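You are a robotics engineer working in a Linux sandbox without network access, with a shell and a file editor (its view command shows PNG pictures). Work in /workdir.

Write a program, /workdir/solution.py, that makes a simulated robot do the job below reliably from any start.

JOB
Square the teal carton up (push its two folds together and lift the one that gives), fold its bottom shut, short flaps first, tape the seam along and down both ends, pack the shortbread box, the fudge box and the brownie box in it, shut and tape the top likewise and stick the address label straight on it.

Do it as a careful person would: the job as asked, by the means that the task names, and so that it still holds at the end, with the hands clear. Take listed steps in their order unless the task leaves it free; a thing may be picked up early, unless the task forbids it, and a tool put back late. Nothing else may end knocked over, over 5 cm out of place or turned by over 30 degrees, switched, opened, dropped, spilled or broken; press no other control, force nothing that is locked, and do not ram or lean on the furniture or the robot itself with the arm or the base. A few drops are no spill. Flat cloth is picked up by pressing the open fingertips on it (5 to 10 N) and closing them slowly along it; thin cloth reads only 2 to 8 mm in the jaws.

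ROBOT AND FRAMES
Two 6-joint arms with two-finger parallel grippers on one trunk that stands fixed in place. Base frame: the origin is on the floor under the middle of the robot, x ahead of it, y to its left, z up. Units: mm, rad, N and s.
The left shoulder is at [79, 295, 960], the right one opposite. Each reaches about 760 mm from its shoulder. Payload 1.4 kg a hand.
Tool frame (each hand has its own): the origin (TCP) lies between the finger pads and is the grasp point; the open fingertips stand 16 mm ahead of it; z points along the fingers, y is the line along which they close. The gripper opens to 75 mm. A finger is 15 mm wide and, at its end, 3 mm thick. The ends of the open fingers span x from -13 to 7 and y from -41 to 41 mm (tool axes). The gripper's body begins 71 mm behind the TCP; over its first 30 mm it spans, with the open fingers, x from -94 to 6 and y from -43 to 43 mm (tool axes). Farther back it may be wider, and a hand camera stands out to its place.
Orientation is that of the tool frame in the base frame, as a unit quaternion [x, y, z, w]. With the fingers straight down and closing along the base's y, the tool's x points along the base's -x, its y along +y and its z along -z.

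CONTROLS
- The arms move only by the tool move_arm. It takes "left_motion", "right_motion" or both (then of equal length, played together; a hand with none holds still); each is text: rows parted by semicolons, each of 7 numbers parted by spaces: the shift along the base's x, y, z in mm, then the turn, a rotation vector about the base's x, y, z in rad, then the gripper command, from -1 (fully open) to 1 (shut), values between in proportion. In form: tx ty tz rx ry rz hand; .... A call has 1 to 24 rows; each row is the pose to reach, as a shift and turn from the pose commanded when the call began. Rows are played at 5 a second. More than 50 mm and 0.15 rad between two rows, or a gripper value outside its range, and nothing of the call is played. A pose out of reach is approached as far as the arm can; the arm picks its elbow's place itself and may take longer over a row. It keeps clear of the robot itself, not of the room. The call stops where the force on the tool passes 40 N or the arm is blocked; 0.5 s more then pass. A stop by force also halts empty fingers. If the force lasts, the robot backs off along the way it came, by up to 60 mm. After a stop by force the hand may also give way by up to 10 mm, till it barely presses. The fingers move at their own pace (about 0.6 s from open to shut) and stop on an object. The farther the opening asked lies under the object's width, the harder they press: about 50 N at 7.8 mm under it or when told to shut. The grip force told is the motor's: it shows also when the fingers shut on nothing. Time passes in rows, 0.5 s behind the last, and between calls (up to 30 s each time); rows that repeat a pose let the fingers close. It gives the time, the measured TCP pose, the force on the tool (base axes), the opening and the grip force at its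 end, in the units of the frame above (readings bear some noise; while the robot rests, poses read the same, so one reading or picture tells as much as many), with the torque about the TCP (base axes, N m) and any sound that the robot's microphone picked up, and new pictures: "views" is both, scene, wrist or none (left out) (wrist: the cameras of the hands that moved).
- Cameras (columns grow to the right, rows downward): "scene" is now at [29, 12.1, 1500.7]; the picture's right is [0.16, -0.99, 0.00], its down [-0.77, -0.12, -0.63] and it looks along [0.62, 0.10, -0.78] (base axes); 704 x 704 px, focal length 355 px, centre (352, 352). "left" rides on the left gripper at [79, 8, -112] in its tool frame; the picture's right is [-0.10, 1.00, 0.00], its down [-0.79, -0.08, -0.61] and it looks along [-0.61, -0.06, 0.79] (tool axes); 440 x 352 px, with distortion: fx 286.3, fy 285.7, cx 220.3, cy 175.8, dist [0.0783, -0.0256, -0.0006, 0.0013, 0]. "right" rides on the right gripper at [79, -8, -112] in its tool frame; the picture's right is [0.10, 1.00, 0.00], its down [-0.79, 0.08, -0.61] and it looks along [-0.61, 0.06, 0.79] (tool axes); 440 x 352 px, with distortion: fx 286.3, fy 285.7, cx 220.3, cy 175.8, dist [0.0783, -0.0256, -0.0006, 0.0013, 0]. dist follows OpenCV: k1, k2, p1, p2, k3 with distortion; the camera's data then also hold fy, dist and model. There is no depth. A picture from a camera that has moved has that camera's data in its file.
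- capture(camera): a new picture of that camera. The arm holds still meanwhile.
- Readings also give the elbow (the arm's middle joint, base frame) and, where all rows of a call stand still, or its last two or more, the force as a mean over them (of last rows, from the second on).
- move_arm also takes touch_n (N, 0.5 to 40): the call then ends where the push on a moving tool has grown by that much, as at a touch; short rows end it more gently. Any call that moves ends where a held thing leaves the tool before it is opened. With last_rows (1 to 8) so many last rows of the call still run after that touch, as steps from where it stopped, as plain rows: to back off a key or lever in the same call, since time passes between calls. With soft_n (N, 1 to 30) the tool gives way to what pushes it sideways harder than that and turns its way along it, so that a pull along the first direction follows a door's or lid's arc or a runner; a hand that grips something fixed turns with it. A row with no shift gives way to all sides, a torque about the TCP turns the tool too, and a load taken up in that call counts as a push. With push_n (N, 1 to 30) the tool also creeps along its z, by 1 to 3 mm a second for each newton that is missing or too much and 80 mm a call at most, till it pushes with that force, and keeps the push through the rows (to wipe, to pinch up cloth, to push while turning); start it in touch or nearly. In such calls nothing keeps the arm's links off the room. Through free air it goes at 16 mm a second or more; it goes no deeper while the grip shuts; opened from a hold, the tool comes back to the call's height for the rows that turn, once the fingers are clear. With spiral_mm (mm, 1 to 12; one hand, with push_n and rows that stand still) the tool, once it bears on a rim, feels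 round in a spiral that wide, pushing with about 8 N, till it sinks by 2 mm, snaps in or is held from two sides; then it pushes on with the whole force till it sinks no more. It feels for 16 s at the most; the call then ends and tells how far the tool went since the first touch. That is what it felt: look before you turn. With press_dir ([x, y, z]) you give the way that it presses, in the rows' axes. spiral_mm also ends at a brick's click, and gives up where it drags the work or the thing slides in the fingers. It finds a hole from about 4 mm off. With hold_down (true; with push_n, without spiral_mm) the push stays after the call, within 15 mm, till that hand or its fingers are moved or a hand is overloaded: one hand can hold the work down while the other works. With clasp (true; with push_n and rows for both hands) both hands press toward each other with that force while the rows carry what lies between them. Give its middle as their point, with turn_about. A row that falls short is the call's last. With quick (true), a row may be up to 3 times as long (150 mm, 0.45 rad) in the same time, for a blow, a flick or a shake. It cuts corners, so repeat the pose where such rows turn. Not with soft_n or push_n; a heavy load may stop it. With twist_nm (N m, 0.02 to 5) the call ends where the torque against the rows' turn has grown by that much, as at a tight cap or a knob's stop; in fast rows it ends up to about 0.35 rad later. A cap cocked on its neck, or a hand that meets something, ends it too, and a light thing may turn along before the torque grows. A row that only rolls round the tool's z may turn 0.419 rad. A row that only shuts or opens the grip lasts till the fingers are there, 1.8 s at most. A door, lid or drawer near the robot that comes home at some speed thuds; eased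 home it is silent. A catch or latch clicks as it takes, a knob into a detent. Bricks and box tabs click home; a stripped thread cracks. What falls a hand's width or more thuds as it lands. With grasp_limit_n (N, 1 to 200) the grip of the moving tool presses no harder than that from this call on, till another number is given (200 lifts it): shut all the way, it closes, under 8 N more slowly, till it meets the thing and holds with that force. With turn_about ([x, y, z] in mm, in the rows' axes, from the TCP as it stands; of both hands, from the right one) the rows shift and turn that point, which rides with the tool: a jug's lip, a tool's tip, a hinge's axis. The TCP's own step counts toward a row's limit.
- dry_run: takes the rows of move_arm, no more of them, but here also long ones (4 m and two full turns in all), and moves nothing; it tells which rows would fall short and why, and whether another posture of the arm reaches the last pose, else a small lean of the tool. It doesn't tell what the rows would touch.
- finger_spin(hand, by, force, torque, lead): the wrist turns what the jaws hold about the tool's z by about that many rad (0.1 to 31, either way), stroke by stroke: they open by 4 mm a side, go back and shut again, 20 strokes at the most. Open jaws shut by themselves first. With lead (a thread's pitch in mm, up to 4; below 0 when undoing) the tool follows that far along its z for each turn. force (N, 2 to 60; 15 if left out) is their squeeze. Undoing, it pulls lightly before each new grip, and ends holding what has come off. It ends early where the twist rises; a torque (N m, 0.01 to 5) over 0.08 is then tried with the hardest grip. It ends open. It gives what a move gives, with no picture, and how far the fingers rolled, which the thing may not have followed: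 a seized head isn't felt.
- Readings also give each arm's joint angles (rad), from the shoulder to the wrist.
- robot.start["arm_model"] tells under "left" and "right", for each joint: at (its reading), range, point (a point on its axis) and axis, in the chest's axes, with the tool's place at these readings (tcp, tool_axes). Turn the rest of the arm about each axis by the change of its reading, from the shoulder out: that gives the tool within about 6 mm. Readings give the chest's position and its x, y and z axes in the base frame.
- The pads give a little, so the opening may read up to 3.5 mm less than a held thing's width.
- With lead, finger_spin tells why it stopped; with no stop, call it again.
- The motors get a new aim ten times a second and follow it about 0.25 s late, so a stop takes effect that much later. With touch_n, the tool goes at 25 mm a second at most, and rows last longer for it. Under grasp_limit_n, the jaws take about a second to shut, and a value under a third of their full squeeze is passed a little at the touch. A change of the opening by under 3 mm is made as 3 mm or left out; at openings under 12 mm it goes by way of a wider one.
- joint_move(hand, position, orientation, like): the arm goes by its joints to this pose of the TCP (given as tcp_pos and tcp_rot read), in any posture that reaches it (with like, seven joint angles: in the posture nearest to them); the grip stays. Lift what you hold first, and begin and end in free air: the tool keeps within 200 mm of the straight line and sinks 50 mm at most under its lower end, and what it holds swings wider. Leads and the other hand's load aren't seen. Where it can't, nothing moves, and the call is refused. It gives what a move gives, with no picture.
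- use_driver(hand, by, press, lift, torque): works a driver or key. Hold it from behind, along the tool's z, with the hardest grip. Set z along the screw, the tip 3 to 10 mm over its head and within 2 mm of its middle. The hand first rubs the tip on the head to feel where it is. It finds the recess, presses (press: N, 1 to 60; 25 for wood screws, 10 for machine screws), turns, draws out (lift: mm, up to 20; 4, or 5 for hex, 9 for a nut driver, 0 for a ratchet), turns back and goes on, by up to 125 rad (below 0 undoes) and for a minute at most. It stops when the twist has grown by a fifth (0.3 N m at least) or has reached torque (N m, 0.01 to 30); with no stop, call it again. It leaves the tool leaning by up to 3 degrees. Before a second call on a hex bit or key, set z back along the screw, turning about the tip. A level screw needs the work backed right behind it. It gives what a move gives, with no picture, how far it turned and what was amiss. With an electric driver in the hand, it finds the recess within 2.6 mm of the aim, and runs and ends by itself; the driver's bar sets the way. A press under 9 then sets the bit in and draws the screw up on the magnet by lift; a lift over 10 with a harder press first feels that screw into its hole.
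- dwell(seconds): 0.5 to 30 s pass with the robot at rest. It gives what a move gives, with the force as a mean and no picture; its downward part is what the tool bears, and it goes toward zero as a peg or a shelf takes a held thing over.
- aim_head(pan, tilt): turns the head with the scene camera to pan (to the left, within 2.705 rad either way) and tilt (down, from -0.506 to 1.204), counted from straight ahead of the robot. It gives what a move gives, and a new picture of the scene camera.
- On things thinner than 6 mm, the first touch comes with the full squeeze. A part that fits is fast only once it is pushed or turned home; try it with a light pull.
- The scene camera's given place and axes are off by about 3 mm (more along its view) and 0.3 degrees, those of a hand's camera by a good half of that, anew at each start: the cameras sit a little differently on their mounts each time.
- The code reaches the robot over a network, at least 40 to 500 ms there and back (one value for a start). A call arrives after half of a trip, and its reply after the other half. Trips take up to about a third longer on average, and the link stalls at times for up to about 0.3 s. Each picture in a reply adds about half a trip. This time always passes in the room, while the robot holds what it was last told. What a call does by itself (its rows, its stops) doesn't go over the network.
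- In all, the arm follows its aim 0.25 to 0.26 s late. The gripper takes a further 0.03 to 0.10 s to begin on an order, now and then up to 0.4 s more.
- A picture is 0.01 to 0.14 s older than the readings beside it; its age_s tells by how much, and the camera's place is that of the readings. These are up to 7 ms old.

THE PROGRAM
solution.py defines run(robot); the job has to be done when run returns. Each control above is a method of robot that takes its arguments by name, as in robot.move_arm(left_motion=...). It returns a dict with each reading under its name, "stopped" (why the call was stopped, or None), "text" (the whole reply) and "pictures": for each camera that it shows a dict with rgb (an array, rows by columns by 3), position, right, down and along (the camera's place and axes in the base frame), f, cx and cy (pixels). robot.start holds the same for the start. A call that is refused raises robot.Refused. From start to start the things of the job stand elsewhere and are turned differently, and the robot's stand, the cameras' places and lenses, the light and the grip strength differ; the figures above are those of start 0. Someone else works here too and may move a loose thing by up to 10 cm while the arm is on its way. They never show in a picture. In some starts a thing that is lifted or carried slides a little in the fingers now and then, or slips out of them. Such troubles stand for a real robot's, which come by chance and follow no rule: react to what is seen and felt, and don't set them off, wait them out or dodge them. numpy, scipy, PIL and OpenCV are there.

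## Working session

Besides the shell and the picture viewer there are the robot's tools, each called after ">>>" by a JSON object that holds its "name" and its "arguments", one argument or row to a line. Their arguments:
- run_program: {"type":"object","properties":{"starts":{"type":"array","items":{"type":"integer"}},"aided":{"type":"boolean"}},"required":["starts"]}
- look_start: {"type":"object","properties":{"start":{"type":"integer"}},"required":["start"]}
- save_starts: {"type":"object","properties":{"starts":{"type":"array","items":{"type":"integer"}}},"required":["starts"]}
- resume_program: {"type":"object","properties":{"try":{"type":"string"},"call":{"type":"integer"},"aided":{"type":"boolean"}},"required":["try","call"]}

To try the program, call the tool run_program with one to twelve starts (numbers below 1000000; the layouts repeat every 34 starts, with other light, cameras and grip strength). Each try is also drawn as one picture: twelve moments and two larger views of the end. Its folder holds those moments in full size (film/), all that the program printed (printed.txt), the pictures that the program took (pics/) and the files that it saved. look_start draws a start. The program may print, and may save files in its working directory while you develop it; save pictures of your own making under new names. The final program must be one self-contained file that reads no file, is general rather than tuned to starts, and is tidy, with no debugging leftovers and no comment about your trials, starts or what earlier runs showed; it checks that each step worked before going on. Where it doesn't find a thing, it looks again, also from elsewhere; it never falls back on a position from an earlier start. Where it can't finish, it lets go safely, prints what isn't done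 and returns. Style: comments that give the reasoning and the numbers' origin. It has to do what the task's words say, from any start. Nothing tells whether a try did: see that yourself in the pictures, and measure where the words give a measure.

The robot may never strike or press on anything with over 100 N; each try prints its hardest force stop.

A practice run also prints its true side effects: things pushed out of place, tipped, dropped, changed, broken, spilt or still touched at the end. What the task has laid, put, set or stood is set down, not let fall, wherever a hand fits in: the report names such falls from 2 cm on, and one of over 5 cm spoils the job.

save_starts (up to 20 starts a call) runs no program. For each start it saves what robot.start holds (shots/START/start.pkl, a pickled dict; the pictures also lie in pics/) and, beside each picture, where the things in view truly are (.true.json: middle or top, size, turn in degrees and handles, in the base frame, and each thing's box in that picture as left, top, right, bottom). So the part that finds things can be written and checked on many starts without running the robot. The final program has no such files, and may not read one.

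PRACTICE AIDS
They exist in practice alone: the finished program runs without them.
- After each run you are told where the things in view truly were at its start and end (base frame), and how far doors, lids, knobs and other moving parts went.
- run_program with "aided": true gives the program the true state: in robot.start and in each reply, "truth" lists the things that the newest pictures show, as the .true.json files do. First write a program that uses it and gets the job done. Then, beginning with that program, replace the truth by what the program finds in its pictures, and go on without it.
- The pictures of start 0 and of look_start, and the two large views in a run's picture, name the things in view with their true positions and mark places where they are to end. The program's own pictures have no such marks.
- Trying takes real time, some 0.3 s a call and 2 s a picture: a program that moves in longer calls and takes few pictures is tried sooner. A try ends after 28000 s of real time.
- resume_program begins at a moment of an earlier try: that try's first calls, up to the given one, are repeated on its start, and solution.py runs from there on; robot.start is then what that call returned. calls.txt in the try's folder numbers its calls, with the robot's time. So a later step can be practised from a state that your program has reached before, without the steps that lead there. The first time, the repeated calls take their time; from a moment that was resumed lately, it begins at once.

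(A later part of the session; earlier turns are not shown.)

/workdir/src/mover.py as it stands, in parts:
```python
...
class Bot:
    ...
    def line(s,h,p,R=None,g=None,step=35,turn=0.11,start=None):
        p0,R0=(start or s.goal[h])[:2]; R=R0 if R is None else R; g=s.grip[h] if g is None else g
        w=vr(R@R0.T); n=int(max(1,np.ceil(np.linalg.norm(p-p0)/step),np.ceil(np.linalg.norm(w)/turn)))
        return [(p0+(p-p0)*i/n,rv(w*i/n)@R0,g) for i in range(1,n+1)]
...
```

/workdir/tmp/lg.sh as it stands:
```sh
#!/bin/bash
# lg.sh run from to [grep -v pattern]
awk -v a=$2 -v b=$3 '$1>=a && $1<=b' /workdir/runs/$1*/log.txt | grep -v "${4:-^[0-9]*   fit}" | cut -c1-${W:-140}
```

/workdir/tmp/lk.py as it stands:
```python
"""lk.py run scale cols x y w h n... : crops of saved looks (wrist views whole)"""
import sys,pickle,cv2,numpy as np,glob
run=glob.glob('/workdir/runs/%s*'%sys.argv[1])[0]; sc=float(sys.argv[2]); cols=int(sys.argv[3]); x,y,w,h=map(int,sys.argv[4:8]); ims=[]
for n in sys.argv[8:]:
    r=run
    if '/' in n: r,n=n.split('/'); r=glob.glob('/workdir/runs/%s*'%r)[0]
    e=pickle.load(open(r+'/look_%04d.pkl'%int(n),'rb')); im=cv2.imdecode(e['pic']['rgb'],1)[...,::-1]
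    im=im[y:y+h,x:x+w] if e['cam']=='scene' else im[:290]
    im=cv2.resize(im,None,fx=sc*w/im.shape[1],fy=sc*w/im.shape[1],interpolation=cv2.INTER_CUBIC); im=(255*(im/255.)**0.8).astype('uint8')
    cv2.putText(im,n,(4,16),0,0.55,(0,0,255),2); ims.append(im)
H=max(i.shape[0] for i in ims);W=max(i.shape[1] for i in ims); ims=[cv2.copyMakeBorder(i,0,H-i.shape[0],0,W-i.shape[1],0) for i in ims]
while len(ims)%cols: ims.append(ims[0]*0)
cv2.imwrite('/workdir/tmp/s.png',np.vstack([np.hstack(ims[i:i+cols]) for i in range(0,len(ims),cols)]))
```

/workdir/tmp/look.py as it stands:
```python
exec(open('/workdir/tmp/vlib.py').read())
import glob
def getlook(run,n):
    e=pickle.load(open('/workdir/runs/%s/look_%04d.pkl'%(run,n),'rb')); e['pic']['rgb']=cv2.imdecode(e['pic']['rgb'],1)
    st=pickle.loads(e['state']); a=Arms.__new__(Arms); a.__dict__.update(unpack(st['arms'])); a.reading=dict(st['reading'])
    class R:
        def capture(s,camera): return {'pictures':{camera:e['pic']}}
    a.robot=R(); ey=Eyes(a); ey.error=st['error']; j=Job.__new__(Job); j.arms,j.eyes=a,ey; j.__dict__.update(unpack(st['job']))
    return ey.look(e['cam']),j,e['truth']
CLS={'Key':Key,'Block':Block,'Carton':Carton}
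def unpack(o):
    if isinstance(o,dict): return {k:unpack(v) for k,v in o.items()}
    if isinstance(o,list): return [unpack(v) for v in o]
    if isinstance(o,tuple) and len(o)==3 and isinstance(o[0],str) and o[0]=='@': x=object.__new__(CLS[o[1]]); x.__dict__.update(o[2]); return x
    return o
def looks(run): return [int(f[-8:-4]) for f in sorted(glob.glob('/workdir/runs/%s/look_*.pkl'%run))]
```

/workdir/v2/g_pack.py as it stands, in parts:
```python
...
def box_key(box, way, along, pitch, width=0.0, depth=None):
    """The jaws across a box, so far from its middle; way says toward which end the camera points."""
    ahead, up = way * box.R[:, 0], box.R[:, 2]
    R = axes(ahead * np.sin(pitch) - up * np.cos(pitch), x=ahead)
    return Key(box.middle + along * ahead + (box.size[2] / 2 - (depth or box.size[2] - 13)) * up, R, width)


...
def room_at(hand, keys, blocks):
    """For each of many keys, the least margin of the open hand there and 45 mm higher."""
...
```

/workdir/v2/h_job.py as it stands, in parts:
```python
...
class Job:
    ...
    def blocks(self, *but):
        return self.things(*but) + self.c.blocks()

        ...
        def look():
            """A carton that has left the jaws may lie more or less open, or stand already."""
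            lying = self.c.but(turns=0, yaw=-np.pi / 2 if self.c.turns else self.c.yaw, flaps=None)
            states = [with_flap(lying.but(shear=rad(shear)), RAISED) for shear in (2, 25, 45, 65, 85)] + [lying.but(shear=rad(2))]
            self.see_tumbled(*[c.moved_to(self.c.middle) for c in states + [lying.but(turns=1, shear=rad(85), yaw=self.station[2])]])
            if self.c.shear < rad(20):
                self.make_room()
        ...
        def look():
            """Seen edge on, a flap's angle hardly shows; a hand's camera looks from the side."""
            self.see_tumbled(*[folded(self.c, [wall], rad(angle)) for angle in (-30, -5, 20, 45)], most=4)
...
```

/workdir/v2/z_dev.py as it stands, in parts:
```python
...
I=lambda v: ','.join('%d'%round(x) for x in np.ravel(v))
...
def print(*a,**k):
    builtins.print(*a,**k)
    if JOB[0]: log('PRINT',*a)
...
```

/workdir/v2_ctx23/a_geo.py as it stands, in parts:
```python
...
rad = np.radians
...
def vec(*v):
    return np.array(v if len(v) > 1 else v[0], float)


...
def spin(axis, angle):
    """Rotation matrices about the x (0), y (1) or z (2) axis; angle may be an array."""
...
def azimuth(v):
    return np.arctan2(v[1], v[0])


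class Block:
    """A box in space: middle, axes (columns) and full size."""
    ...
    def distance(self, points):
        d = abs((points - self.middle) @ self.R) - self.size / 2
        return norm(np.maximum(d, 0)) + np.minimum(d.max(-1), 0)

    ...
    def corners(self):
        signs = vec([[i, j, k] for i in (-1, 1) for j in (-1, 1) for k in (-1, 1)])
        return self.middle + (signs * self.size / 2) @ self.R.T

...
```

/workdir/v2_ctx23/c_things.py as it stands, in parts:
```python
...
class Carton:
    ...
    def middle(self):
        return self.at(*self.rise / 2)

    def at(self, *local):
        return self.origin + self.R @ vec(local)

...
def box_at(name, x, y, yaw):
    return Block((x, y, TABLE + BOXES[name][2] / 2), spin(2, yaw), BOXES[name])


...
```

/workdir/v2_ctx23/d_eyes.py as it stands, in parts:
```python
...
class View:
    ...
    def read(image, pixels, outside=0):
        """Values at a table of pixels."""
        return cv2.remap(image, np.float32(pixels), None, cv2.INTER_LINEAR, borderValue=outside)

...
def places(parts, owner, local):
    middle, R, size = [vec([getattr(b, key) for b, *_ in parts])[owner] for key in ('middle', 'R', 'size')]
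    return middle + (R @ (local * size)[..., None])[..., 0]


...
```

>>> {"name": "run_program", "arguments": {
  "starts": [302,336,250,303,337,227,300],
  "aided": true
}}

```text
start 302: the program crashed; ended at 376 s after 150 calls; force stops 0; side effects: oc label is still touched; picture: runs/129_start302/film.png
truly, at the start (base frame, mm): teal carton middle [482.0, -13.0, 742.0], turned -62.0 degrees; shortbread box middle [411.0, 218.0, 759.0], turned -173.0 degrees; teal carton inside top [442.0, -34.0, 818.0], turned -62.0 degrees; fudge box middle [574.0, 225.0, 756.0], turned -106.0 degrees; brownie box middle [702.0, 16.0, 758.0], turned -84.0 degrees; address label middle [670.0, 211.0, 815.0], turned -84.0 degrees; teal carton left bottom flap middle [393.0, -26.0, 748.0], turned to 0.0 degrees (shut 90.0, open 0.0); teal carton front bottom flap middle [403.0, -55.0, 742.0], turned to 0.0 degrees (shut 90.0, open 0.0); teal carton left wall middle [468.0, 13.0, 748.0], turned to 2.0 degrees (shut 90.0, open 0.0); teal carton back bottom flap middle [473.0, -187.0, 751.0], turned to 0.0 degrees (shut 90.0, open 0.0); peppermint stick middle [451.0, 408.0, 772.0], turned 0.0 degrees; swirl lollipop middle [498.0, 408.0, 779.0], turned -90.0 degrees; teal carton back wall middle [552.0, -146.0, 751.0], turned to 178.0 degrees (shut 90.0, open 0.0); teal carton left top flap middle [543.0, 53.0, 748.0], turned to 0.0 degrees (shut 90.0, open 0.0); teal carton front top flap middle [560.0, 28.0, 742.0], turned to 0.0 degrees (shut 90.0, open 0.0); swirl lollipop middle [498.0, 468.0, 779.0], turned -90.0 degrees
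truly, at the end (base frame, mm): teal carton middle [472.0, -68.0, 742.0], turned -89.0 degrees; fudge box middle [574.0, 225.0, 756.0], turned -106.0 degrees; address label middle [461.0, -166.0, 894.0], turned -127.0 degrees; teal carton back wall middle [476.0, -218.0, 751.0], turned to 178.0 degrees (shut 90.0, open 0.0); teal carton left wall middle [472.0, -38.0, 748.0], turned to 2.0 degrees (shut 90.0, open 0.0); teal carton back top flap middle [564.0, -216.0, 751.0], turned to 0.0 degrees (shut 90.0, open 0.0); teal carton front top flap middle [561.0, -66.0, 742.0], turned to 0.0 degrees (shut 90.0, open 0.0); teal carton left top flap middle [557.0, -36.0, 748.0], turned to 0.0 degrees (shut 90.0, open 0.0); red tape gun middle [536.0, -440.0, 769.0], turned 51.0 degrees; carton leaflet middle [861.0, -89.0, 873.0], turned -93.0 degrees
truly, parts that move: teal carton left bottom flap turns from 90 (shut) to 0 (open) degrees: 0 at the start, 0 to 0 on the way, 0 at the end; teal carton front bottom flap turns from 90 (shut) to 0 (open) degrees: 0 at the start, 0 to 0 on the way, 0 at the end; teal carton left wall turns from 90 (shut) to 0 (open) degrees: 2 at the start, 2 to 2 on the way, 2 at the end; teal carton back bottom flap turns from 90 (shut) to 0 (open) degrees: 0 at the start, 0 to 0 on the way, 0 at the end; teal carton back wall turns from 90 (shut) to 0 (open) degrees: 178 at the start, 178 to 178 on the way, 178 at the end; teal carton left top flap turns from 90 (shut) to 0 (open) degrees: 0 at the start, 0 to 0 on the way, 0 at the end; teal carton front top flap turns from 90 (shut) to 0 (open) degrees: 0 at the start, 0 to 0 on the way, 0 at the end; teal carton back top flap turns from 90 (shut) to 0 (open) degrees: 0 at the start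, 0 to 0 on the way, 0 at the end
1:83 2:136 3:149
dev build

start 336: the program crashed; ended at 405 s after 139 calls; force stops 0; side effects: oc label is still touched; picture: runs/129_start336/film.png
truly, at the start (base frame, mm): teal carton middle [482.0, -13.0, 742.0], turned -62.0 degrees; shortbread box middle [411.0, 218.0, 759.0], turned -173.0 degrees; teal carton inside top [442.0, -34.0, 818.0], turned -62.0 degrees; fudge box middle [574.0, 225.0, 756.0], turned -106.0 degrees; brownie box middle [702.0, 16.0, 758.0], turned -84.0 degrees; address label middle [670.0, 211.0, 815.0], turned -84.0 degrees; teal carton left bottom flap middle [393.0, -26.0, 748.0], turned to 0.0 degrees (shut 90.0, open 0.0); teal carton front bottom flap middle [403.0, -55.0, 742.0], turned to 0.0 degrees (shut 90.0, open 0.0); teal carton back bottom flap middle [473.0, -187.0, 751.0], turned to 0.0 degrees (shut 90.0, open 0.0); teal carton left wall middle [468.0, 13.0, 748.0], turned to 2.0 degrees (shut 90.0, open 0.0); peppermint stick middle [451.0, 408.0, 772.0], turned 0.0 degrees; teal carton back wall middle [552.0, -146.0, 751.0], turned to 178.0 degrees (shut 90.0, open 0.0); swirl lollipop middle [498.0, 468.0, 779.0], turned -90.0 degrees; swirl lollipop middle [498.0, 408.0, 779.0], turned -90.0 degrees; teal carton left top flap middle [543.0, 53.0, 748.0], turned to 0.0 degrees (shut 90.0, open 0.0); teal carton front top flap middle [560.0, 28.0, 742.0], turned to 0.0 degrees (shut 90.0, open 0.0)
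truly, at the end (base frame, mm): fudge box middle [574.0, 225.0, 756.0], turned -106.0 degrees; address label middle [470.0, -167.0, 891.0], turned -124.0 degrees; teal carton back wall middle [478.0, -219.0, 751.0], turned to 178.0 degrees (shut 90.0, open 0.0); teal carton left wall middle [461.0, -40.0, 748.0], turned to 2.0 degrees (shut 90.0, open 0.0); teal carton back top flap middle [566.0, -211.0, 751.0], turned to 0.0 degrees (shut 90.0, open 0.0); teal carton front top flap middle [552.0, -62.0, 742.0], turned to 0.0 degrees (shut 90.0, open 0.0); teal carton left top flap middle [546.0, -32.0, 748.0], turned to 0.1 degrees (shut 90.0, open 0.0); red tape gun middle [537.0, -445.0, 769.0], turned 50.0 degrees; carton leaflet middle [861.0, -89.0, 873.0], turned -93.0 degrees
truly, parts that move: teal carton left bottom flap turns from 90 (shut) to 0 (open) degrees: 0 at the start, 0 to 0 on the way, 0 at the end; teal carton front bottom flap turns from 90 (shut) to 0 (open) degrees: 0 at the start, 0 to 0 on the way, 0 at the end; teal carton back bottom flap turns from 90 (shut) to 0 (open) degrees: 0 at the start, 0 to 0 on the way, 0 at the end; teal carton left wall turns from 90 (shut) to 0 (open) degrees: 2 at the start, 2 to 2 on the way, 2 at the end; teal carton back wall turns from 90 (shut) to 0 (open) degrees: 178 at the start, 178 to 178 on the way, 178 at the end; teal carton left top flap turns from 90 (shut) to 0 (open) degrees: 0 at the start, 0 to 0.1 on the way, 0.1 at the end; teal carton front top flap turns from 90 (shut) to 0 (open) degrees: 0 at the start, 0 to 0 on the way, 0 at the end; teal carton back top flap turns from 90 (shut) to 0 (open) degrees: 0 at the start, 0 to 0 on the way, 0 at the end
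1:77 2:125 3:138
dev build

start 250: the program crashed; ended at 594 s after 223 calls; force stops 0; side effects: oc brownie is still touched; picture: runs/129_start250/film.png
truly, at the start (base frame, mm): shortbread box middle [413.0, -24.0, 759.0], turned -91.0 degrees; teal carton inside top [450.0, -227.0, 818.0], turned -87.0 degrees; fudge box middle [439.0, 113.0, 756.0], turned -4.0 degrees; brownie box middle [703.0, -229.0, 758.0], turned -94.0 degrees; address label middle [539.0, 20.0, 815.0], turned -102.0 degrees; teal carton left bottom flap middle [408.0, -199.0, 748.0], turned to 0.0 degrees (shut 90.0, open 0.0); teal carton front bottom flap middle [405.0, -229.0, 742.0], turned to 0.0 degrees (shut 90.0, open 0.0); swirl lollipop middle [498.0, 318.0, 779.0], turned -90.0 degrees; teal carton back bottom flap middle [414.0, -379.0, 751.0], turned to 0.0 degrees (shut 90.0, open 0.0); teal carton left wall middle [492.0, -194.0, 748.0], turned to 2.0 degrees (shut 90.0, open 0.0); peppermint stick middle [451.0, 258.0, 772.0], turned 0.0 degrees; swirl lollipop middle [498.0, 258.0, 779.0], turned -90.0 degrees; teal carton back wall middle [503.0, -374.0, 751.0], turned to 178.0 degrees (shut 90.0, open 0.0); teal carton left top flap middle [577.0, -189.0, 748.0], turned to 0.0 degrees (shut 90.0, open 0.0); teal carton front top flap middle [583.0, -219.0, 742.0], turned to 0.0 degrees (shut 90.0, open 0.0); gingerbread roof middle [605.0, 324.0, 792.0], turned 0.0 degrees
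truly, at the end (base frame, mm): teal carton middle [464.0, -218.0, 742.0], turned -79.0 degrees; shortbread box middle [433.0, 39.0, 759.0], turned -19.0 degrees; fudge box middle [439.0, 113.0, 756.0], turned -4.0 degrees; brownie box middle [647.0, -217.0, 793.0], turned -149.0 degrees; address label middle [539.0, 20.0, 815.0], turned -102.0 degrees; teal carton front top flap middle [552.0, -201.0, 742.0], turned to 0.0 degrees (shut 90.0, open 0.0); teal carton left top flap middle [542.0, -172.0, 748.0], turned to 0.0 degrees (shut 90.0, open 0.0); teal carton back top flap middle [581.0, -348.0, 751.0], turned to 0.0 degrees (shut 90.0, open 0.0); teal carton left wall middle [459.0, -189.0, 748.0], turned to 2.0 degrees (shut 90.0, open 0.0); carton leaflet middle [863.0, -220.0, 873.0], turned -87.0 degrees; teal carton back wall middle [494.0, -365.0, 751.0], turned to 178.0 degrees (shut 90.0, open 0.0); label feeder middle [577.0, 11.0, 777.0], turned -102.0 degrees; teal carton front bottom flap middle [377.0, -236.0, 742.0], turned to 0.0 degrees (shut 90.0, open 0.0); teal carton left bottom flap middle [375.0, -205.0, 748.0], turned to 0.0 degrees (shut 90.0, open 0.0)
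truly, parts that move: teal carton left bottom flap turns from 90 (shut) to 0 (open) degrees: 0 at the start, 0 to 0 on the way, 0 at the end; teal carton front bottom flap turns from 90 (shut) to 0 (open) degrees: 0 at the start, 0 to 0 on the way, 0 at the end; teal carton back bottom flap turns from 90 (shut) to 0 (open) degrees: 0 at the start, 0 to 0 on the way, 0 at the end; teal carton left wall turns from 90 (shut) to 0 (open) degrees: 2 at the start, 2 to 2 on the way, 2 at the end; teal carton back wall turns from 90 (shut) to 0 (open) degrees: 178 at the start, 178 to 178 on the way, 178 at the end; teal carton left top flap turns from 90 (shut) to 0 (open) degrees: 0 at the start, 0 to 0 on the way, 0 at the end; teal carton front top flap turns from 90 (shut) to 0 (open) degrees: 0 at the start, 0 to 0 on the way, 0 at the end; teal carton back top flap turns from 90 (shut) to 0 (open) degrees: 0 at the start, 0 to 0 on the way, 0 at the end
trying again: a pose is out of the right arm's reach
trying again: a pose is out of the right arm's reach
trying again: a pose is out of the right arm's reach
TROUBLE Unreachable("a pose is out of the right arm's reach") [('make_room', 2282), ('clear_away', 2261), ('relay', 2245), ('travel', 552), ('move', 334), ('rows', 314)]
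1:94
dev build

start 303: the program crashed; ended at 453 s after 162 calls; force stops 0; side effects: oc label is still touched; picture: runs/129_start303/film.png
truly, at the start (base frame, mm): shortbread box middle [373.0, 58.0, 759.0], turned 49.0 degrees; teal carton inside top [382.0, -242.0, 818.0], turned -89.0 degrees; fudge box middle [514.0, 53.0, 756.0], turned -96.0 degrees; brownie box middle [650.0, -241.0, 758.0], turned 85.0 degrees; address label middle [614.0, 56.0, 815.0], turned -70.0 degrees; swirl lollipop middle [448.0, 318.0, 779.0], turned -90.0 degrees; teal carton front bottom flap middle [338.0, -242.0, 742.0], turned to 0.0 degrees (shut 90.0, open 0.0); peppermint stick middle [401.0, 258.0, 772.0], turned 0.0 degrees; teal carton left bottom flap middle [341.0, -212.0, 748.0], turned to 0.0 degrees (shut 90.0, open 0.0); swirl lollipop middle [448.0, 258.0, 779.0], turned -90.0 degrees; teal carton back bottom flap middle [340.0, -392.0, 751.0], turned to 0.0 degrees (shut 90.0, open 0.0); teal carton left wall middle [426.0, -211.0, 748.0], turned to 2.0 degrees (shut 90.0, open 0.0); teal carton back wall middle [429.0, -391.0, 751.0], turned to 178.0 degrees (shut 90.0, open 0.0); gingerbread roof middle [555.0, 324.0, 792.0], turned 0.0 degrees; biscuit holder middle [510.0, 258.0, 755.0], turned -90.0 degrees; gingerbread roof middle [555.0, 280.0, 792.0], turned 0.0 degrees
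truly, at the end (base frame, mm): teal carton middle [476.0, -138.0, 742.0], turned -92.0 degrees; shortbread box middle [357.0, -546.0, 759.0], turned -100.0 degrees; address label middle [454.0, -165.0, 893.0], turned -129.0 degrees; teal carton left wall middle [477.0, -108.0, 748.0], turned to 2.0 degrees (shut 90.0, open 0.0); teal carton left top flap middle [562.0, -111.0, 748.0], turned to 0.0 degrees (shut 90.0, open 0.0); teal carton front top flap middle [565.0, -141.0, 742.0], turned to 0.0 degrees (shut 90.0, open 0.0); teal carton back wall middle [470.0, -288.0, 751.0], turned to 178.0 degrees (shut 90.0, open 0.0); teal carton back top flap middle [559.0, -291.0, 751.0], turned to -0.0 degrees (shut 90.0, open 0.0); label feeder middle [650.0, 69.0, 777.0], turned -70.0 degrees; carton leaflet middle [801.0, -238.0, 873.0], turned -87.0 degrees; red tape gun middle [538.0, -521.0, 769.0], turned 39.0 degrees
truly, parts that move: teal carton front bottom flap turns from 90 (shut) to 0 (open) degrees: 0 at the start, 0 to 0 on the way, 0 at the end; teal carton left bottom flap turns from 90 (shut) to 0 (open) degrees: 0 at the start, 0 to 0 on the way, 0 at the end; teal carton back bottom flap turns from 90 (shut) to 0 (open) degrees: 0 at the start, 0 to 0 on the way, 0 at the end; teal carton left wall turns from 90 (shut) to 0 (open) degrees: 2 at the start, 2 to 2 on the way, 2 at the end; teal carton back wall turns from 90 (shut) to 0 (open) degrees: 178 at the start, 178 to 178 on the way, 178 at the end; teal carton left top flap turns from 90 (shut) to 0 (open) degrees: 0 at the start, 0 to 0 on the way, 0 at the end; teal carton front top flap turns from 90 (shut) to 0 (open) degrees: 0 at the start, 0 to 0 on the way, 0 at the end; teal carton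 back top flap turns from 90 (shut) to 0 (open) degrees: 0 at the start, 0 to 0 on the way, -0 at the end
trying again: the carton has moved
1:77 2:148 3:161
dev build

start 337: the program crashed; ended at 420 s after 164 calls; force stops 0; side effects: oc label is still touched; picture: runs/129_start337/film.png
truly, at the start (base frame, mm): teal carton middle [427.0, -241.0, 742.0], turned -89.0 degrees; shortbread box middle [373.0, 58.0, 759.0], turned 49.0 degrees; teal carton inside top [382.0, -242.0, 818.0], turned -89.0 degrees; fudge box middle [514.0, 53.0, 756.0], turned -96.0 degrees; brownie box middle [650.0, -241.0, 758.0], turned 85.0 degrees; address label middle [614.0, 56.0, 815.0], turned -70.0 degrees; swirl lollipop middle [448.0, 318.0, 779.0], turned -90.0 degrees; teal carton left bottom flap middle [341.0, -212.0, 748.0], turned to 0.0 degrees (shut 90.0, open 0.0); teal carton front bottom flap middle [338.0, -242.0, 742.0], turned to 0.0 degrees (shut 90.0, open 0.0); peppermint stick middle [401.0, 258.0, 772.0], turned 0.0 degrees; swirl lollipop middle [448.0, 258.0, 779.0], turned -90.0 degrees; teal carton left wall middle [426.0, -211.0, 748.0], turned to 2.0 degrees (shut 90.0, open 0.0); teal carton back bottom flap middle [340.0, -392.0, 751.0], turned to 0.0 degrees (shut 90.0, open 0.0); teal carton back wall middle [429.0, -391.0, 751.0], turned to 178.0 degrees (shut 90.0, open 0.0); teal carton left top flap middle [511.0, -209.0, 748.0], turned to 0.0 degrees (shut 90.0, open 0.0); gingerbread roof middle [555.0, 324.0, 792.0], turned 0.0 degrees
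truly, at the end (base frame, mm): teal carton middle [478.0, -138.0, 742.0], turned -92.0 degrees; shortbread box middle [360.0, -551.0, 759.0], turned -98.0 degrees; address label middle [458.0, -163.0, 895.0], turned -128.0 degrees; teal carton left wall middle [479.0, -108.0, 748.0], turned to 2.0 degrees (shut 90.0, open 0.0); teal carton left top flap middle [563.0, -111.0, 748.0], turned to 0.0 degrees (shut 90.0, open 0.0); teal carton front top flap middle [566.0, -141.0, 742.0], turned to 0.0 degrees (shut 90.0, open 0.0); teal carton back wall middle [473.0, -288.0, 751.0], turned to 178.0 degrees (shut 90.0, open 0.0); teal carton back top flap middle [562.0, -291.0, 751.0], turned to -0.0 degrees (shut 90.0, open 0.0); label feeder middle [650.0, 69.0, 777.0], turned -70.0 degrees; carton leaflet middle [801.0, -238.0, 873.0], turned -87.0 degrees; red tape gun middle [542.0, -522.0, 769.0], turned 39.0 degrees
truly, parts that move: teal carton left bottom flap turns from 90 (shut) to 0 (open) degrees: 0 at the start, 0 to 0 on the way, 0 at the end; teal carton front bottom flap turns from 90 (shut) to 0 (open) degrees: 0 at the start, 0 to 0 on the way, 0 at the end; teal carton left wall turns from 90 (shut) to 0 (open) degrees: 2 at the start, 2 to 2 on the way, 2 at the end; teal carton back bottom flap turns from 90 (shut) to 0 (open) degrees: 0 at the start, 0 to 0 on the way, 0 at the end; teal carton back wall turns from 90 (shut) to 0 (open) degrees: 178 at the start, 178 to 178 on the way, 178 at the end; teal carton left top flap turns from 90 (shut) to 0 (open) degrees: 0 at the start, 0 to 0 on the way, 0 at the end; teal carton front top flap turns from 90 (shut) to 0 (open) degrees: 0 at the start, 0 to 0 on the way, 0 at the end; teal carton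 back top flap turns from 90 (shut) to 0 (open) degrees: 0 at the start, 0 to 0.1 on the way, -0 at the end
trying again: the carton has moved
1:80 2:150 3:163
dev build

start 227: the program crashed; ended at 577 s after 217 calls; force stops 0; side effects: oc label is still touched; picture: runs/129_start227/film.png
truly, at the start (base frame, mm): shortbread box middle [411.0, -19.0, 759.0], turned -103.0 degrees; teal carton inside top [477.0, -219.0, 818.0], turned -97.0 degrees; fudge box middle [563.0, 2.0, 756.0], turned 142.0 degrees; brownie box middle [699.0, -109.0, 758.0], turned -78.0 degrees; address label middle [661.0, 76.0, 815.0], turned -83.0 degrees; teal carton front bottom flap middle [433.0, -214.0, 742.0], turned to 0.0 degrees (shut 90.0, open 0.0); teal carton left bottom flap middle [441.0, -184.0, 748.0], turned to 0.0 degrees (shut 90.0, open 0.0); swirl lollipop middle [498.0, 318.0, 779.0], turned -90.0 degrees; teal carton back bottom flap middle [416.0, -363.0, 751.0], turned to 0.0 degrees (shut 90.0, open 0.0); peppermint stick middle [451.0, 258.0, 772.0], turned 0.0 degrees; swirl lollipop middle [498.0, 258.0, 779.0], turned -90.0 degrees; teal carton left wall middle [525.0, -194.0, 748.0], turned to 2.0 degrees (shut 90.0, open 0.0); teal carton back wall middle [504.0, -373.0, 751.0], turned to 178.0 degrees (shut 90.0, open 0.0); gingerbread roof middle [605.0, 324.0, 792.0], turned 0.0 degrees; biscuit holder middle [560.0, 258.0, 755.0], turned -90.0 degrees; grooved board middle [580.0, 530.0, 748.0], turned -90.0 degrees
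truly, at the end (base frame, mm): teal carton middle [483.0, -130.0, 742.0], turned -90.0 degrees; shortbread box middle [380.0, -545.0, 759.0], turned 100.0 degrees; address label middle [481.0, -154.0, 889.0], turned -120.0 degrees; teal carton left wall middle [483.0, -100.0, 748.0], turned to 2.0 degrees (shut 90.0, open 0.0); teal carton left top flap middle [568.0, -99.0, 748.0], turned to 0.0 degrees (shut 90.0, open 0.0); teal carton front top flap middle [572.0, -129.0, 742.0], turned to 0.0 degrees (shut 90.0, open 0.0); teal carton back wall middle [484.0, -280.0, 751.0], turned to 178.0 degrees (shut 90.0, open 0.0); teal carton back top flap middle [573.0, -279.0, 751.0], turned to 0.1 degrees (shut 90.0, open 0.0); label feeder middle [699.0, 81.0, 777.0], turned -83.0 degrees; carton leaflet middle [863.0, -222.0, 873.0], turned -88.0 degrees; red tape gun middle [524.0, -549.0, 769.0], turned 35.0 degrees
truly, parts that move: teal carton front bottom flap turns from 90 (shut) to 0 (open) degrees: 0 at the start, 0 to 0 on the way, 0 at the end; teal carton left bottom flap turns from 90 (shut) to 0 (open) degrees: 0 at the start, 0 to 0 on the way, 0 at the end; teal carton back bottom flap turns from 90 (shut) to 0 (open) degrees: 0 at the start, 0 to 0 on the way, 0 at the end; teal carton left wall turns from 90 (shut) to 0 (open) degrees: 2 at the start, 2 to 2 on the way, 2 at the end; teal carton back wall turns from 90 (shut) to 0 (open) degrees: 178 at the start, 178 to 178 on the way, 178 at the end; teal carton left top flap turns from 90 (shut) to 0 (open) degrees: 0 at the start, 0 to 0 on the way, 0 at the end; teal carton front top flap turns from 90 (shut) to 0 (open) degrees: 0 at the start, 0 to 0 on the way, 0 at the end; teal carton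 back top flap turns from 90 (shut) to 0 (open) degrees: 0 at the start, 0 to 0.1 on the way, 0.1 at the end
trying again: the fudge box has moved
1:76 2:203 3:216
dev build

start 300: the program crashed; ended at 359 s after 126 calls; force stops 0; side effects: oc label is still touched; picture: runs/129_start300/film.png
truly, at the start (base frame, mm): shortbread box middle [317.0, 170.0, 759.0], turned 78.0 degrees; teal carton inside top [300.0, -120.0, 818.0], turned -88.0 degrees; fudge box middle [417.0, 128.0, 756.0], turned 70.0 degrees; brownie box middle [604.0, -102.0, 758.0], turned -88.0 degrees; address label middle [517.0, 82.0, 815.0], turned -84.0 degrees; swirl lollipop middle [398.0, 418.0, 779.0], turned -90.0 degrees; teal carton back wall middle [351.0, -268.0, 751.0], turned to 178.0 degrees (shut 90.0, open 0.0); peppermint stick middle [351.0, 358.0, 772.0], turned 0.0 degrees; swirl lollipop middle [398.0, 358.0, 779.0], turned -90.0 degrees; teal carton back bottom flap middle [263.0, -272.0, 751.0], turned to 0.0 degrees (shut 90.0, open 0.0); teal carton back top flap middle [440.0, -265.0, 751.0], turned to 0.0 degrees (shut 90.0, open 0.0); teal carton left wall middle [344.0, -88.0, 748.0], turned to 2.0 degrees (shut 90.0, open 0.0); teal carton front bottom flap middle [256.0, -122.0, 742.0], turned to 0.0 degrees (shut 90.0, open 0.0); teal carton front top flap middle [434.0, -115.0, 742.0], turned to 0.0 degrees (shut 90.0, open 0.0); teal carton left bottom flap middle [259.0, -92.0, 748.0], turned to 0.0 degrees (shut 90.0, open 0.0); teal carton left top flap middle [429.0, -85.0, 748.0], turned to 0.0 degrees (shut 90.0, open 0.0)
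truly, at the end (base frame, mm): teal carton middle [423.0, -136.0, 742.0], turned -72.0 degrees; teal carton inside top [381.0, -150.0, 819.0], turned -72.0 degrees; fudge box middle [417.0, 128.0, 756.0], turned 70.0 degrees; brownie box middle [318.0, -502.0, 758.0], turned 81.0 degrees; address label middle [476.0, -155.0, 898.0], turned -114.0 degrees; teal carton left wall middle [414.0, -108.0, 748.0], turned to 2.0 degrees (shut 90.0, open 0.0); teal carton left top flap middle [494.0, -81.0, 748.0], turned to 0.0 degrees (shut 90.0, open 0.0); teal carton front top flap middle [507.0, -109.0, 742.0], turned to -0.0 degrees (shut 90.0, open 0.0); teal carton left bottom flap middle [333.0, -134.0, 748.0], turned to 0.0 degrees (shut 90.0, open 0.0); teal carton back wall middle [470.0, -279.0, 751.0], turned to 178.0 degrees (shut 90.0, open 0.0); teal carton back top flap middle [554.0, -251.0, 751.0], turned to 0.0 degrees (shut 90.0, open 0.0); teal carton back bottom flap middle [385.0, -306.0, 751.0], turned to 0.0 degrees (shut 90.0, open 0.0); label feeder middle [554.0, 86.0, 777.0], turned -84.0 degrees; carton leaflet middle [754.0, -117.0, 873.0], turned -91.0 degrees; red tape gun middle [546.0, -497.0, 769.0], turned 35.0 degrees
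truly, parts that move: teal carton back wall turns from 90 (shut) to 0 (open) degrees: 178 at the start, 178 to 178 on the way, 178 at the end; teal carton back bottom flap turns from 90 (shut) to 0 (open) degrees: 0 at the start, 0 to 0 on the way, 0 at the end; teal carton back top flap turns from 90 (shut) to 0 (open) degrees: 0 at the start, 0 to 0 on the way, 0 at the end; teal carton left wall turns from 90 (shut) to 0 (open) degrees: 2 at the start, 2 to 2 on the way, 2 at the end; teal carton front bottom flap turns from 90 (shut) to 0 (open) degrees: 0 at the start, 0 to 0 on the way, 0 at the end; teal carton front top flap turns from 90 (shut) to 0 (open) degrees: 0 at the start, 0 to 0 on the way, -0 at the end; teal carton left bottom flap turns from 90 (shut) to 0 (open) degrees: 0 at the start, 0 to 0 on the way, 0 at the end; teal carton left top flap turns from 90 (shut) to 0 (open) degrees: 0 at the start, 0 to 0 on the way, 0 at the end
1:79 2:112 3:125
dev build
```

```bash
cd /workdir; for s in 302 336 303 337 227 300; do echo == $s; grep -a "LAB side\|LAB end\|LAB shut\|plan_rake" runs/129_start$s/log.txt | cut -c1-150; done; W=150 tmp/lg.sh 129_start250 94 230 "carton \|fit "
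```

```text
== 302
101    plan_rake ('left', array([-0.46,  0.5 , 25.  ]), '4,19,13,101,15,16,7')
103    plan_rake ('left', array([-0.48,  0.5 , 17.92]), '12,26,13,101,15,16,14')
140 LAB side 1 dip (0.72, -0.4)
145 LAB shut -24,0,15 0.0 680,216,830,14
149 LAB end 25,-1,-24 461,-166,894,-37 want yaw -46
== 336
96    plan_rake ('left', array([-0.43,  0.5 , 21.89]), '5,27,13,101,15,17,10')
98    plan_rake ('left', array([-0.46,  0.5 , 25.  ]), '5,25,13,101,15,16,7')
104    plan_rake ('left', array([-0.3 ,  0.59,  0.  ]), '29,67,26,103,18,21,32')
107    plan_rake ('left', array([-0.36,  0.56,  7.97]), '27,57,22,102,17,19,24')
129 LAB side 1 dip (0.72, -0.4)
134 LAB shut -23,2,17 0.2 684,221,829,17
138 LAB end 24,0,-26 470,-167,891,-34 want yaw -45
== 303
152 LAB side 1 dip [ 0.63 -0.3 ]
157 LAB shut -29,-3,9 0.2 619,60,827,28
161 LAB end 25,7,-20 454,-165,894,-39 want yaw -47
== 337
154 LAB side 1 dip [ 0.63 -0.31]
159 LAB shut -27,-6,11 0.2 620,59,828,28
163 LAB end 26,12,-19 459,-164,896,-38 want yaw -47
== 227
151    plan_rake ('right', array([-0.01,  0.62, -1.38]), '29,33,31,103,19,30,31')
153    plan_rake ('right', array([0.01, 0.61, 0.  ]), '30,30,29,103,18,30,32')
159    plan_rake ('right', array([-0.  ,  0.78, -0.33]), '40,66,56,104,23,30,32')
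161    plan_rake ('right', array([ 0.  ,  0.77, -1.12]), '41,65,54,104,23,30,31')
170    plan_rake ('right', array([-0.01,  0.88,  0.47]), '66,100,64,106,26,30,32')
172    plan_rake ('right', array([-0.01,  0.88,  0.47]), '66,100,64,106,26,30,32')
207 LAB side 1 dip (0.72, -0.4)
212 LAB shut -25,-3,14 0.0 671,84,829,20
216 LAB end 27,23,-22 481,-154,889,-30 want yaw -46
== 300
116 LAB side 1 dip (0.72, -0.4)
121 LAB shut -22,-6,15 0.0 528,94,828,25
125 LAB end 32,23,-19 476,-155,898,-24 want yaw -46
94    plan_swing ('-90,65,45,50,-17', 1, '26,4,52,15,96,44,74,55,39,82,25,22,36,60,98,31,75,50')
94    plan_pry 37,24,15,13,28,69,34,21,37,9
94    plan_swing ('-83,54,39,49,22', -1, '82,18,47,21,90,61,72,45,78,87,86,49,70,58,94,33,75,50')
94    plan_pry 30,46,20,17,30,76,45,15,37,15
94 ===== 1 make room 246.4
94 PIVOT_GUN
94    plan_pivot 38,84,78,125,31
96 again right tape gun 530,-588,11 true 541,-580,769,11
96    plan_pivot 38,84,78,125,31
98   hold tape gun 21.8
101 SLIDE_FLAT
101    plan_slide 43,39,60,59,63,105,74,22,45
114 SLIDE_FLAT
114    plan_slide 42,39,60,59,65,104,69,22,45
126 SLIDE_FLAT
126    plan_slide 42,39,61,69,57,103,84,23,42
137 SLIDE_FLAT
137    plan_slide 47,39,61,59,59,104,58,22,45
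148 RELAY shortbread box
148    plan_relay (46, 'left', -1, [-7.98, -0.08, 0.0, 0.0], '420,33,759')
151 again left shortbread box 400,-31,-92 true 413,-24,759,-91,0
153   hold shortbread box 49.2
154   hold shortbread box 49.2
156   hold shortbread box 49.0
158 again left shortbread box 422,35,-19 true 433,39,759,-19,0
161 RELAY brownie box
161    plan_relay None
161 DRAW_NEARER brownie box
161    plan_rake ('right', array([-0.  ,  0.72, -1.63]), '42,45,46,104,22,30,30')
163 again right brownie box 690,-240,-95 true 703,-229,758,-94,0
163    plan_rake ('right', array([-0.  ,  0.72, -1.63]), '40,44,46,104,22,30,30')
172 locate brownie box 646,-238,-95 true 660,-228,758,-94,0
172 RELAY brownie box
172    plan_relay (-127, 'right', 1, [-18.0, -0.69, -0.38, 0.08], '520,113,758')
174 again right brownie box 649,-238,-97 true 660,-228,758,-94,0
176   hold brownie box 51.8
177   hold brownie box 51.8
177 PRINT trying again: a pose is out of the right arm's reach
177 LET_GO
178 PUT_BACK right
187 locate brownie box 636,-241,-116 true 651,-228,758,-115,0
187 RELAY brownie box
187    plan_relay (-109, 'right', 1, [-17.53, -0.7, -0.38, -0.08], '520,113,758')
189 again right brownie box 639,-239,-117 true 651,-228,758,-115,0
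191   hold brownie box 53.8
192   hold brownie box 50.9
192 PRINT trying again: a pose is out of the right arm's reach
192 LET_GO
193 PUT_BACK right
202 locate brownie box 631,-235,-139 true 647,-223,758,-138,0
202 RELAY brownie box
202    plan_relay (-104, 'right', 1, [-18.0, -0.7, -0.2, 0.0], '520,113,758')
204 again right brownie box 635,-229,-139 true 647,-223,758,-138,0
206   hold brownie box 52.8
207   hold brownie box 51.1
207 PRINT trying again: a pose is out of the right arm's reach
207 LET_GO
208 PUT_BACK right
217 locate brownie box 633,-229,-151 true 647,-219,758,-150,0
217 RELAY brownie box
217    plan_relay (-139, 'right', 1, [-15.95, -0.65, 0.0, 0.0], '520,113,758')
219 again right brownie box 635,-226,-151 true 647,-219,758,-150,0
221   hold brownie box 51.1
222   hold brownie box 51.1
222 PRINT TROUBLE Unreachable("a pose is out of the right arm's reach") [('make_room', 2282), ('clear_away', 2261), ('relay', 2245), ('travel', 552), 
222 PRINT 1:94
```

```bash
cd /workdir; cat > tmp/q8.py <<'E'
exec(open('/workdir/tmp/look.py').read())
import sys
v,job,T=getlook('129_start250',171)
print({k:I(p*(1,1,57.3)) for k,p in job.places.items()},job.station,job.corner,job.gun_work,job.flat.middle,job.flat.yaw,job.c.middle)
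name='brownie box'; job.places[name]=vec(646,-238,rad(-95))
S=1.0; im=np.full((560,1200,3),255,np.uint8)
def P(p): return (int(450-p[1]),int(800-p[0]))
def draw(b,col):
    pts=np.int32([P(c) for c in b.corners()]); cv2.polylines(im,[cv2.convexHull(pts)],True,col,1)
for b in job.keep_clear: draw(b,(200,200,200))
for b in job.blocks(): draw(b,(0,0,0))
cv2.line(im,P((job.edge,450)),P((job.edge,job.corner[1])),(255,0,0))
box=box_at(name,*job.places[name]); now=job.blocks(name); corner=job.corner
spots = [Block((x, y, box.middle[2]), spin(2, yaw), box.size) for x in np.arange(corner[0] + 30, 660, 20) for y in np.arange(corner[1] + 40, 330, 20) for yaw in rad(np.arange(0, 360, 20))]
outline = vec([[spot.at(x, y, 0) for x in np.linspace(-0.5, 0.5, 4) * box.size[0] for y in (-26, 26)] for spot in spots])
room = np.min([b.distance(outline).min(1) - 8 for b in now + job.keep_clear] + [(outline[..., :2] - corner).min((1, 2)) + 10], 0)
free=[s for s,r in zip(spots,room) if r>0]
for s in free: cv2.circle(im,P(s.middle),3,(0,160,0),-1)
for grip in ((1,-18,-0.69),(1,-10,-0.4),(1,0,0),(-1,0,0.3),(-1,10,0.7)):
    put=room_at('right',[box_key(s,*grip) for s in free],now); i=put.argmax(); print(grip,put.max().round(),free[i].middle,np.degrees(azimuth(free[i].R[:,0])))
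cv2.imwrite('tmp/s.png',im)
E
OMP_NUM_THREADS=1 python3 tmp/q8.py
```

```text
Traceback (most recent call last):
  File "/workdir/tmp/q8.py", line 3, in <module>
    v,job,T=getlook('129_start250',171)
            ~~~~~~~^^^^^^^^^^^^^^^^^^^^
  File "<string>", line 4, in getlook
FileNotFoundError: [Errno 2] No such file or directory: '/workdir/runs/129_start250/look_0171.pkl'
```

View /workdir/tmp/s.png

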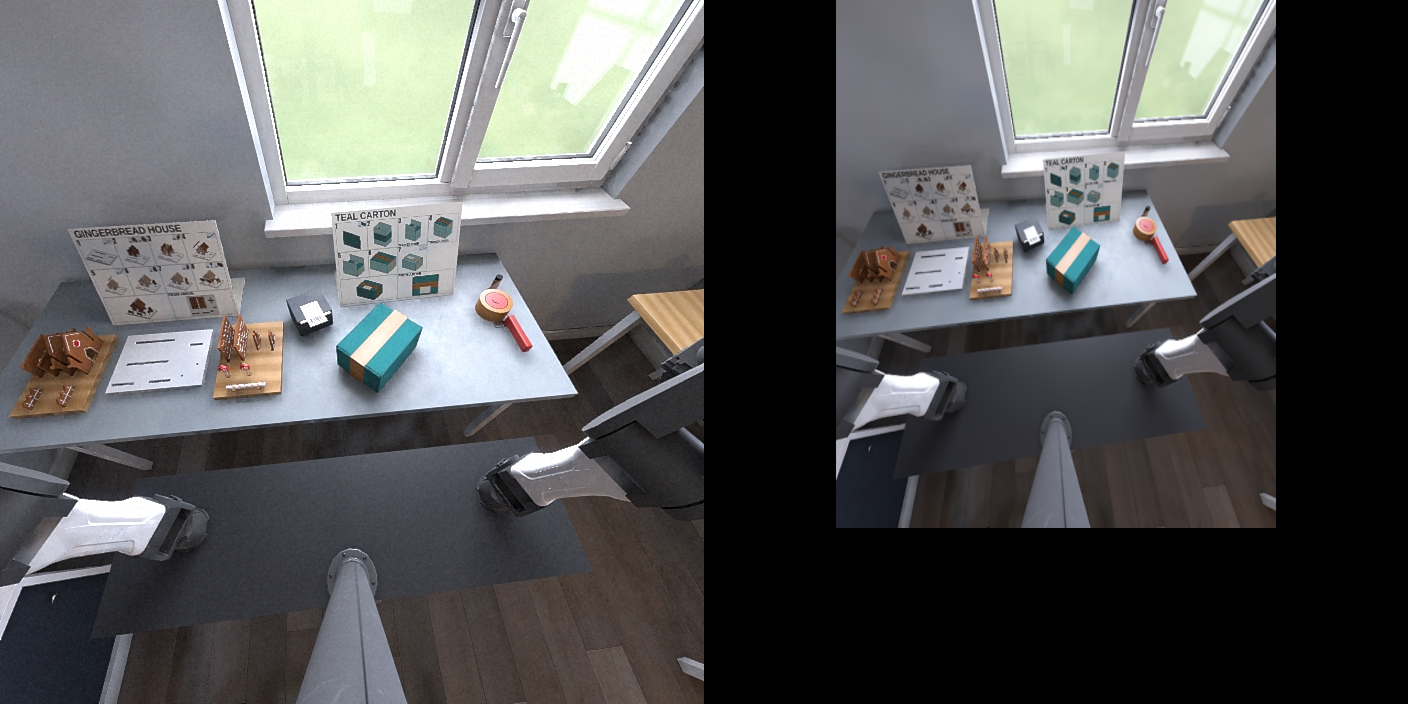

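```bash
cd /workdir; ls runs/129_start250/look_01[67]*; sed -i "s/129_start250',171/129_start250',174/" tmp/q8.py; OMP_NUM_THREADS=1 python3 tmp/q8.py
```

```text
runs/129_start250/look_0161.pkl
runs/129_start250/look_0163.pkl
runs/129_start250/look_0167.pkl
runs/129_start250/look_0169.pkl
runs/129_start250/look_0172.pkl
runs/129_start250/look_0174.pkl
{'tray': '550,259,0', 'label': '526,16,-13', 'shortbread box': '422,35,-19', 'fudge box': '429,114,-6', 'tape gun': '459,-587,35', 'brownie box': '646,-238,-95'} [ 495.   -190.     -0.86] [ 350.   -687.35] [ 459.18 -587.35    0.61] [ 475.   -272.35  746.12] -1.3962634015954636 [ 483.28 -298.89  746.12]
(1, -18, -0.69) -12.0 [520.   112.65 758.  ] 180.0
(1, -10, -0.4) -42.0 [380.   192.65 758.  ] -80.00000000000003
(1, 0, 0) -50.0 [380.   192.65 758.  ] 100.0
(-1, 0, 0.3) -23.0 [380.   192.65 758.  ] -80.00000000000003
(-1, 10, 0.7) -27.0 [380.   192.65 758.  ] -80.00000000000003
```

View /workdir/tmp/s.png

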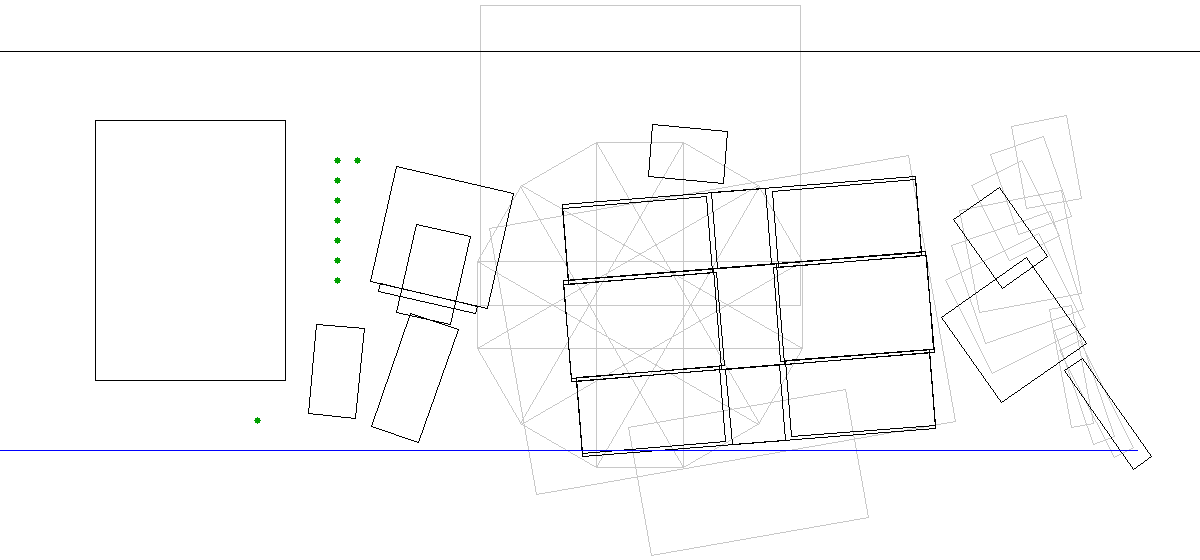

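```bash
cd /workdir; sed -i "s/np.arange(corner\[0\] + 30, 660, 20)/np.arange(corner[0] + 30, corner[0] + DEPTH - 35, 20)/" tmp/q8.py; cat >> tmp/q8.py <<'E'
for s in free:
    if s.middle[1]<-300:
        m=[room_at('right',[box_key(s,*grip)],now)[0] for grip in ((1,-18,-0.69),(1,-10,-0.4))]
        if max(m)>0: print(I(s.middle),int(np.degrees(azimuth(s.R[:,0]))),I(m))
E
OMP_NUM_THREADS=1 python3 tmp/q8.py
```

```text
{'tray': '550,259,0', 'label': '526,16,-13', 'shortbread box': '422,35,-19', 'fudge box': '429,114,-6', 'tape gun': '459,-587,35', 'brownie box': '646,-238,-95'} [ 495.   -190.     -0.86] [ 350.   -687.35] [ 459.18 -587.35    0.61] [ 475.   -272.35  746.12] -1.3962634015954636 [ 483.28 -298.89  746.12]
(1, -18, -0.69) -2.0 [ 680.   -467.35  758.  ] 160.0
(1, -10, -0.4) -42.0 [380.   192.65 758.  ] -80.00000000000003
(1, 0, 0) -50.0 [380.   192.65 758.  ] 100.0
(-1, 0, 0.3) -23.0 [380.   192.65 758.  ] -80.00000000000003
(-1, 10, 0.7) -14.0 [ 700.   -407.35  758.  ] 119.99999999999999
```

```bash
cd /workdir; cat >> tmp/q8.py <<'E'
print('left')
for s in free:
    if s.middle[1]>0:
        m=[room_at('left',[box_key(s,1,12*p,p)],now)[0] for p in (-0.8,-0.4,0,0.4,0.7)]
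        if max(m)>-6: print(I(s.middle),int(np.degrees(azimuth(s.R[:,0]))),I(m))
E
OMP_NUM_THREADS=1 python3 tmp/q8.py | sed -n '/left/,$p'; OMP_NUM_THREADS=1 python3 tmp/sweep.py to7 12; python3 tmp/lk.py 129_start250 2 1 100 220 520 260 161
```

```text
left
520,113,758 100 -62,-19,-2,-83,-149
700,73,758 160 -6,-162,-325,-471,-560
700,93,758 160 -3,-152,-315,-460,-550
12 e346 y-205 491,-190 ['475,-264,-80 gun 566,-589>496,-554,35 gap 18'] swin6 | sL>416,31:61 slid22 rake19,1 rake19,1 bR>396,-549:52 | | | | lay_11 uprir12 -45,-29,23 | pack-2 fL>416,51:71 | ok 714s/54s
```

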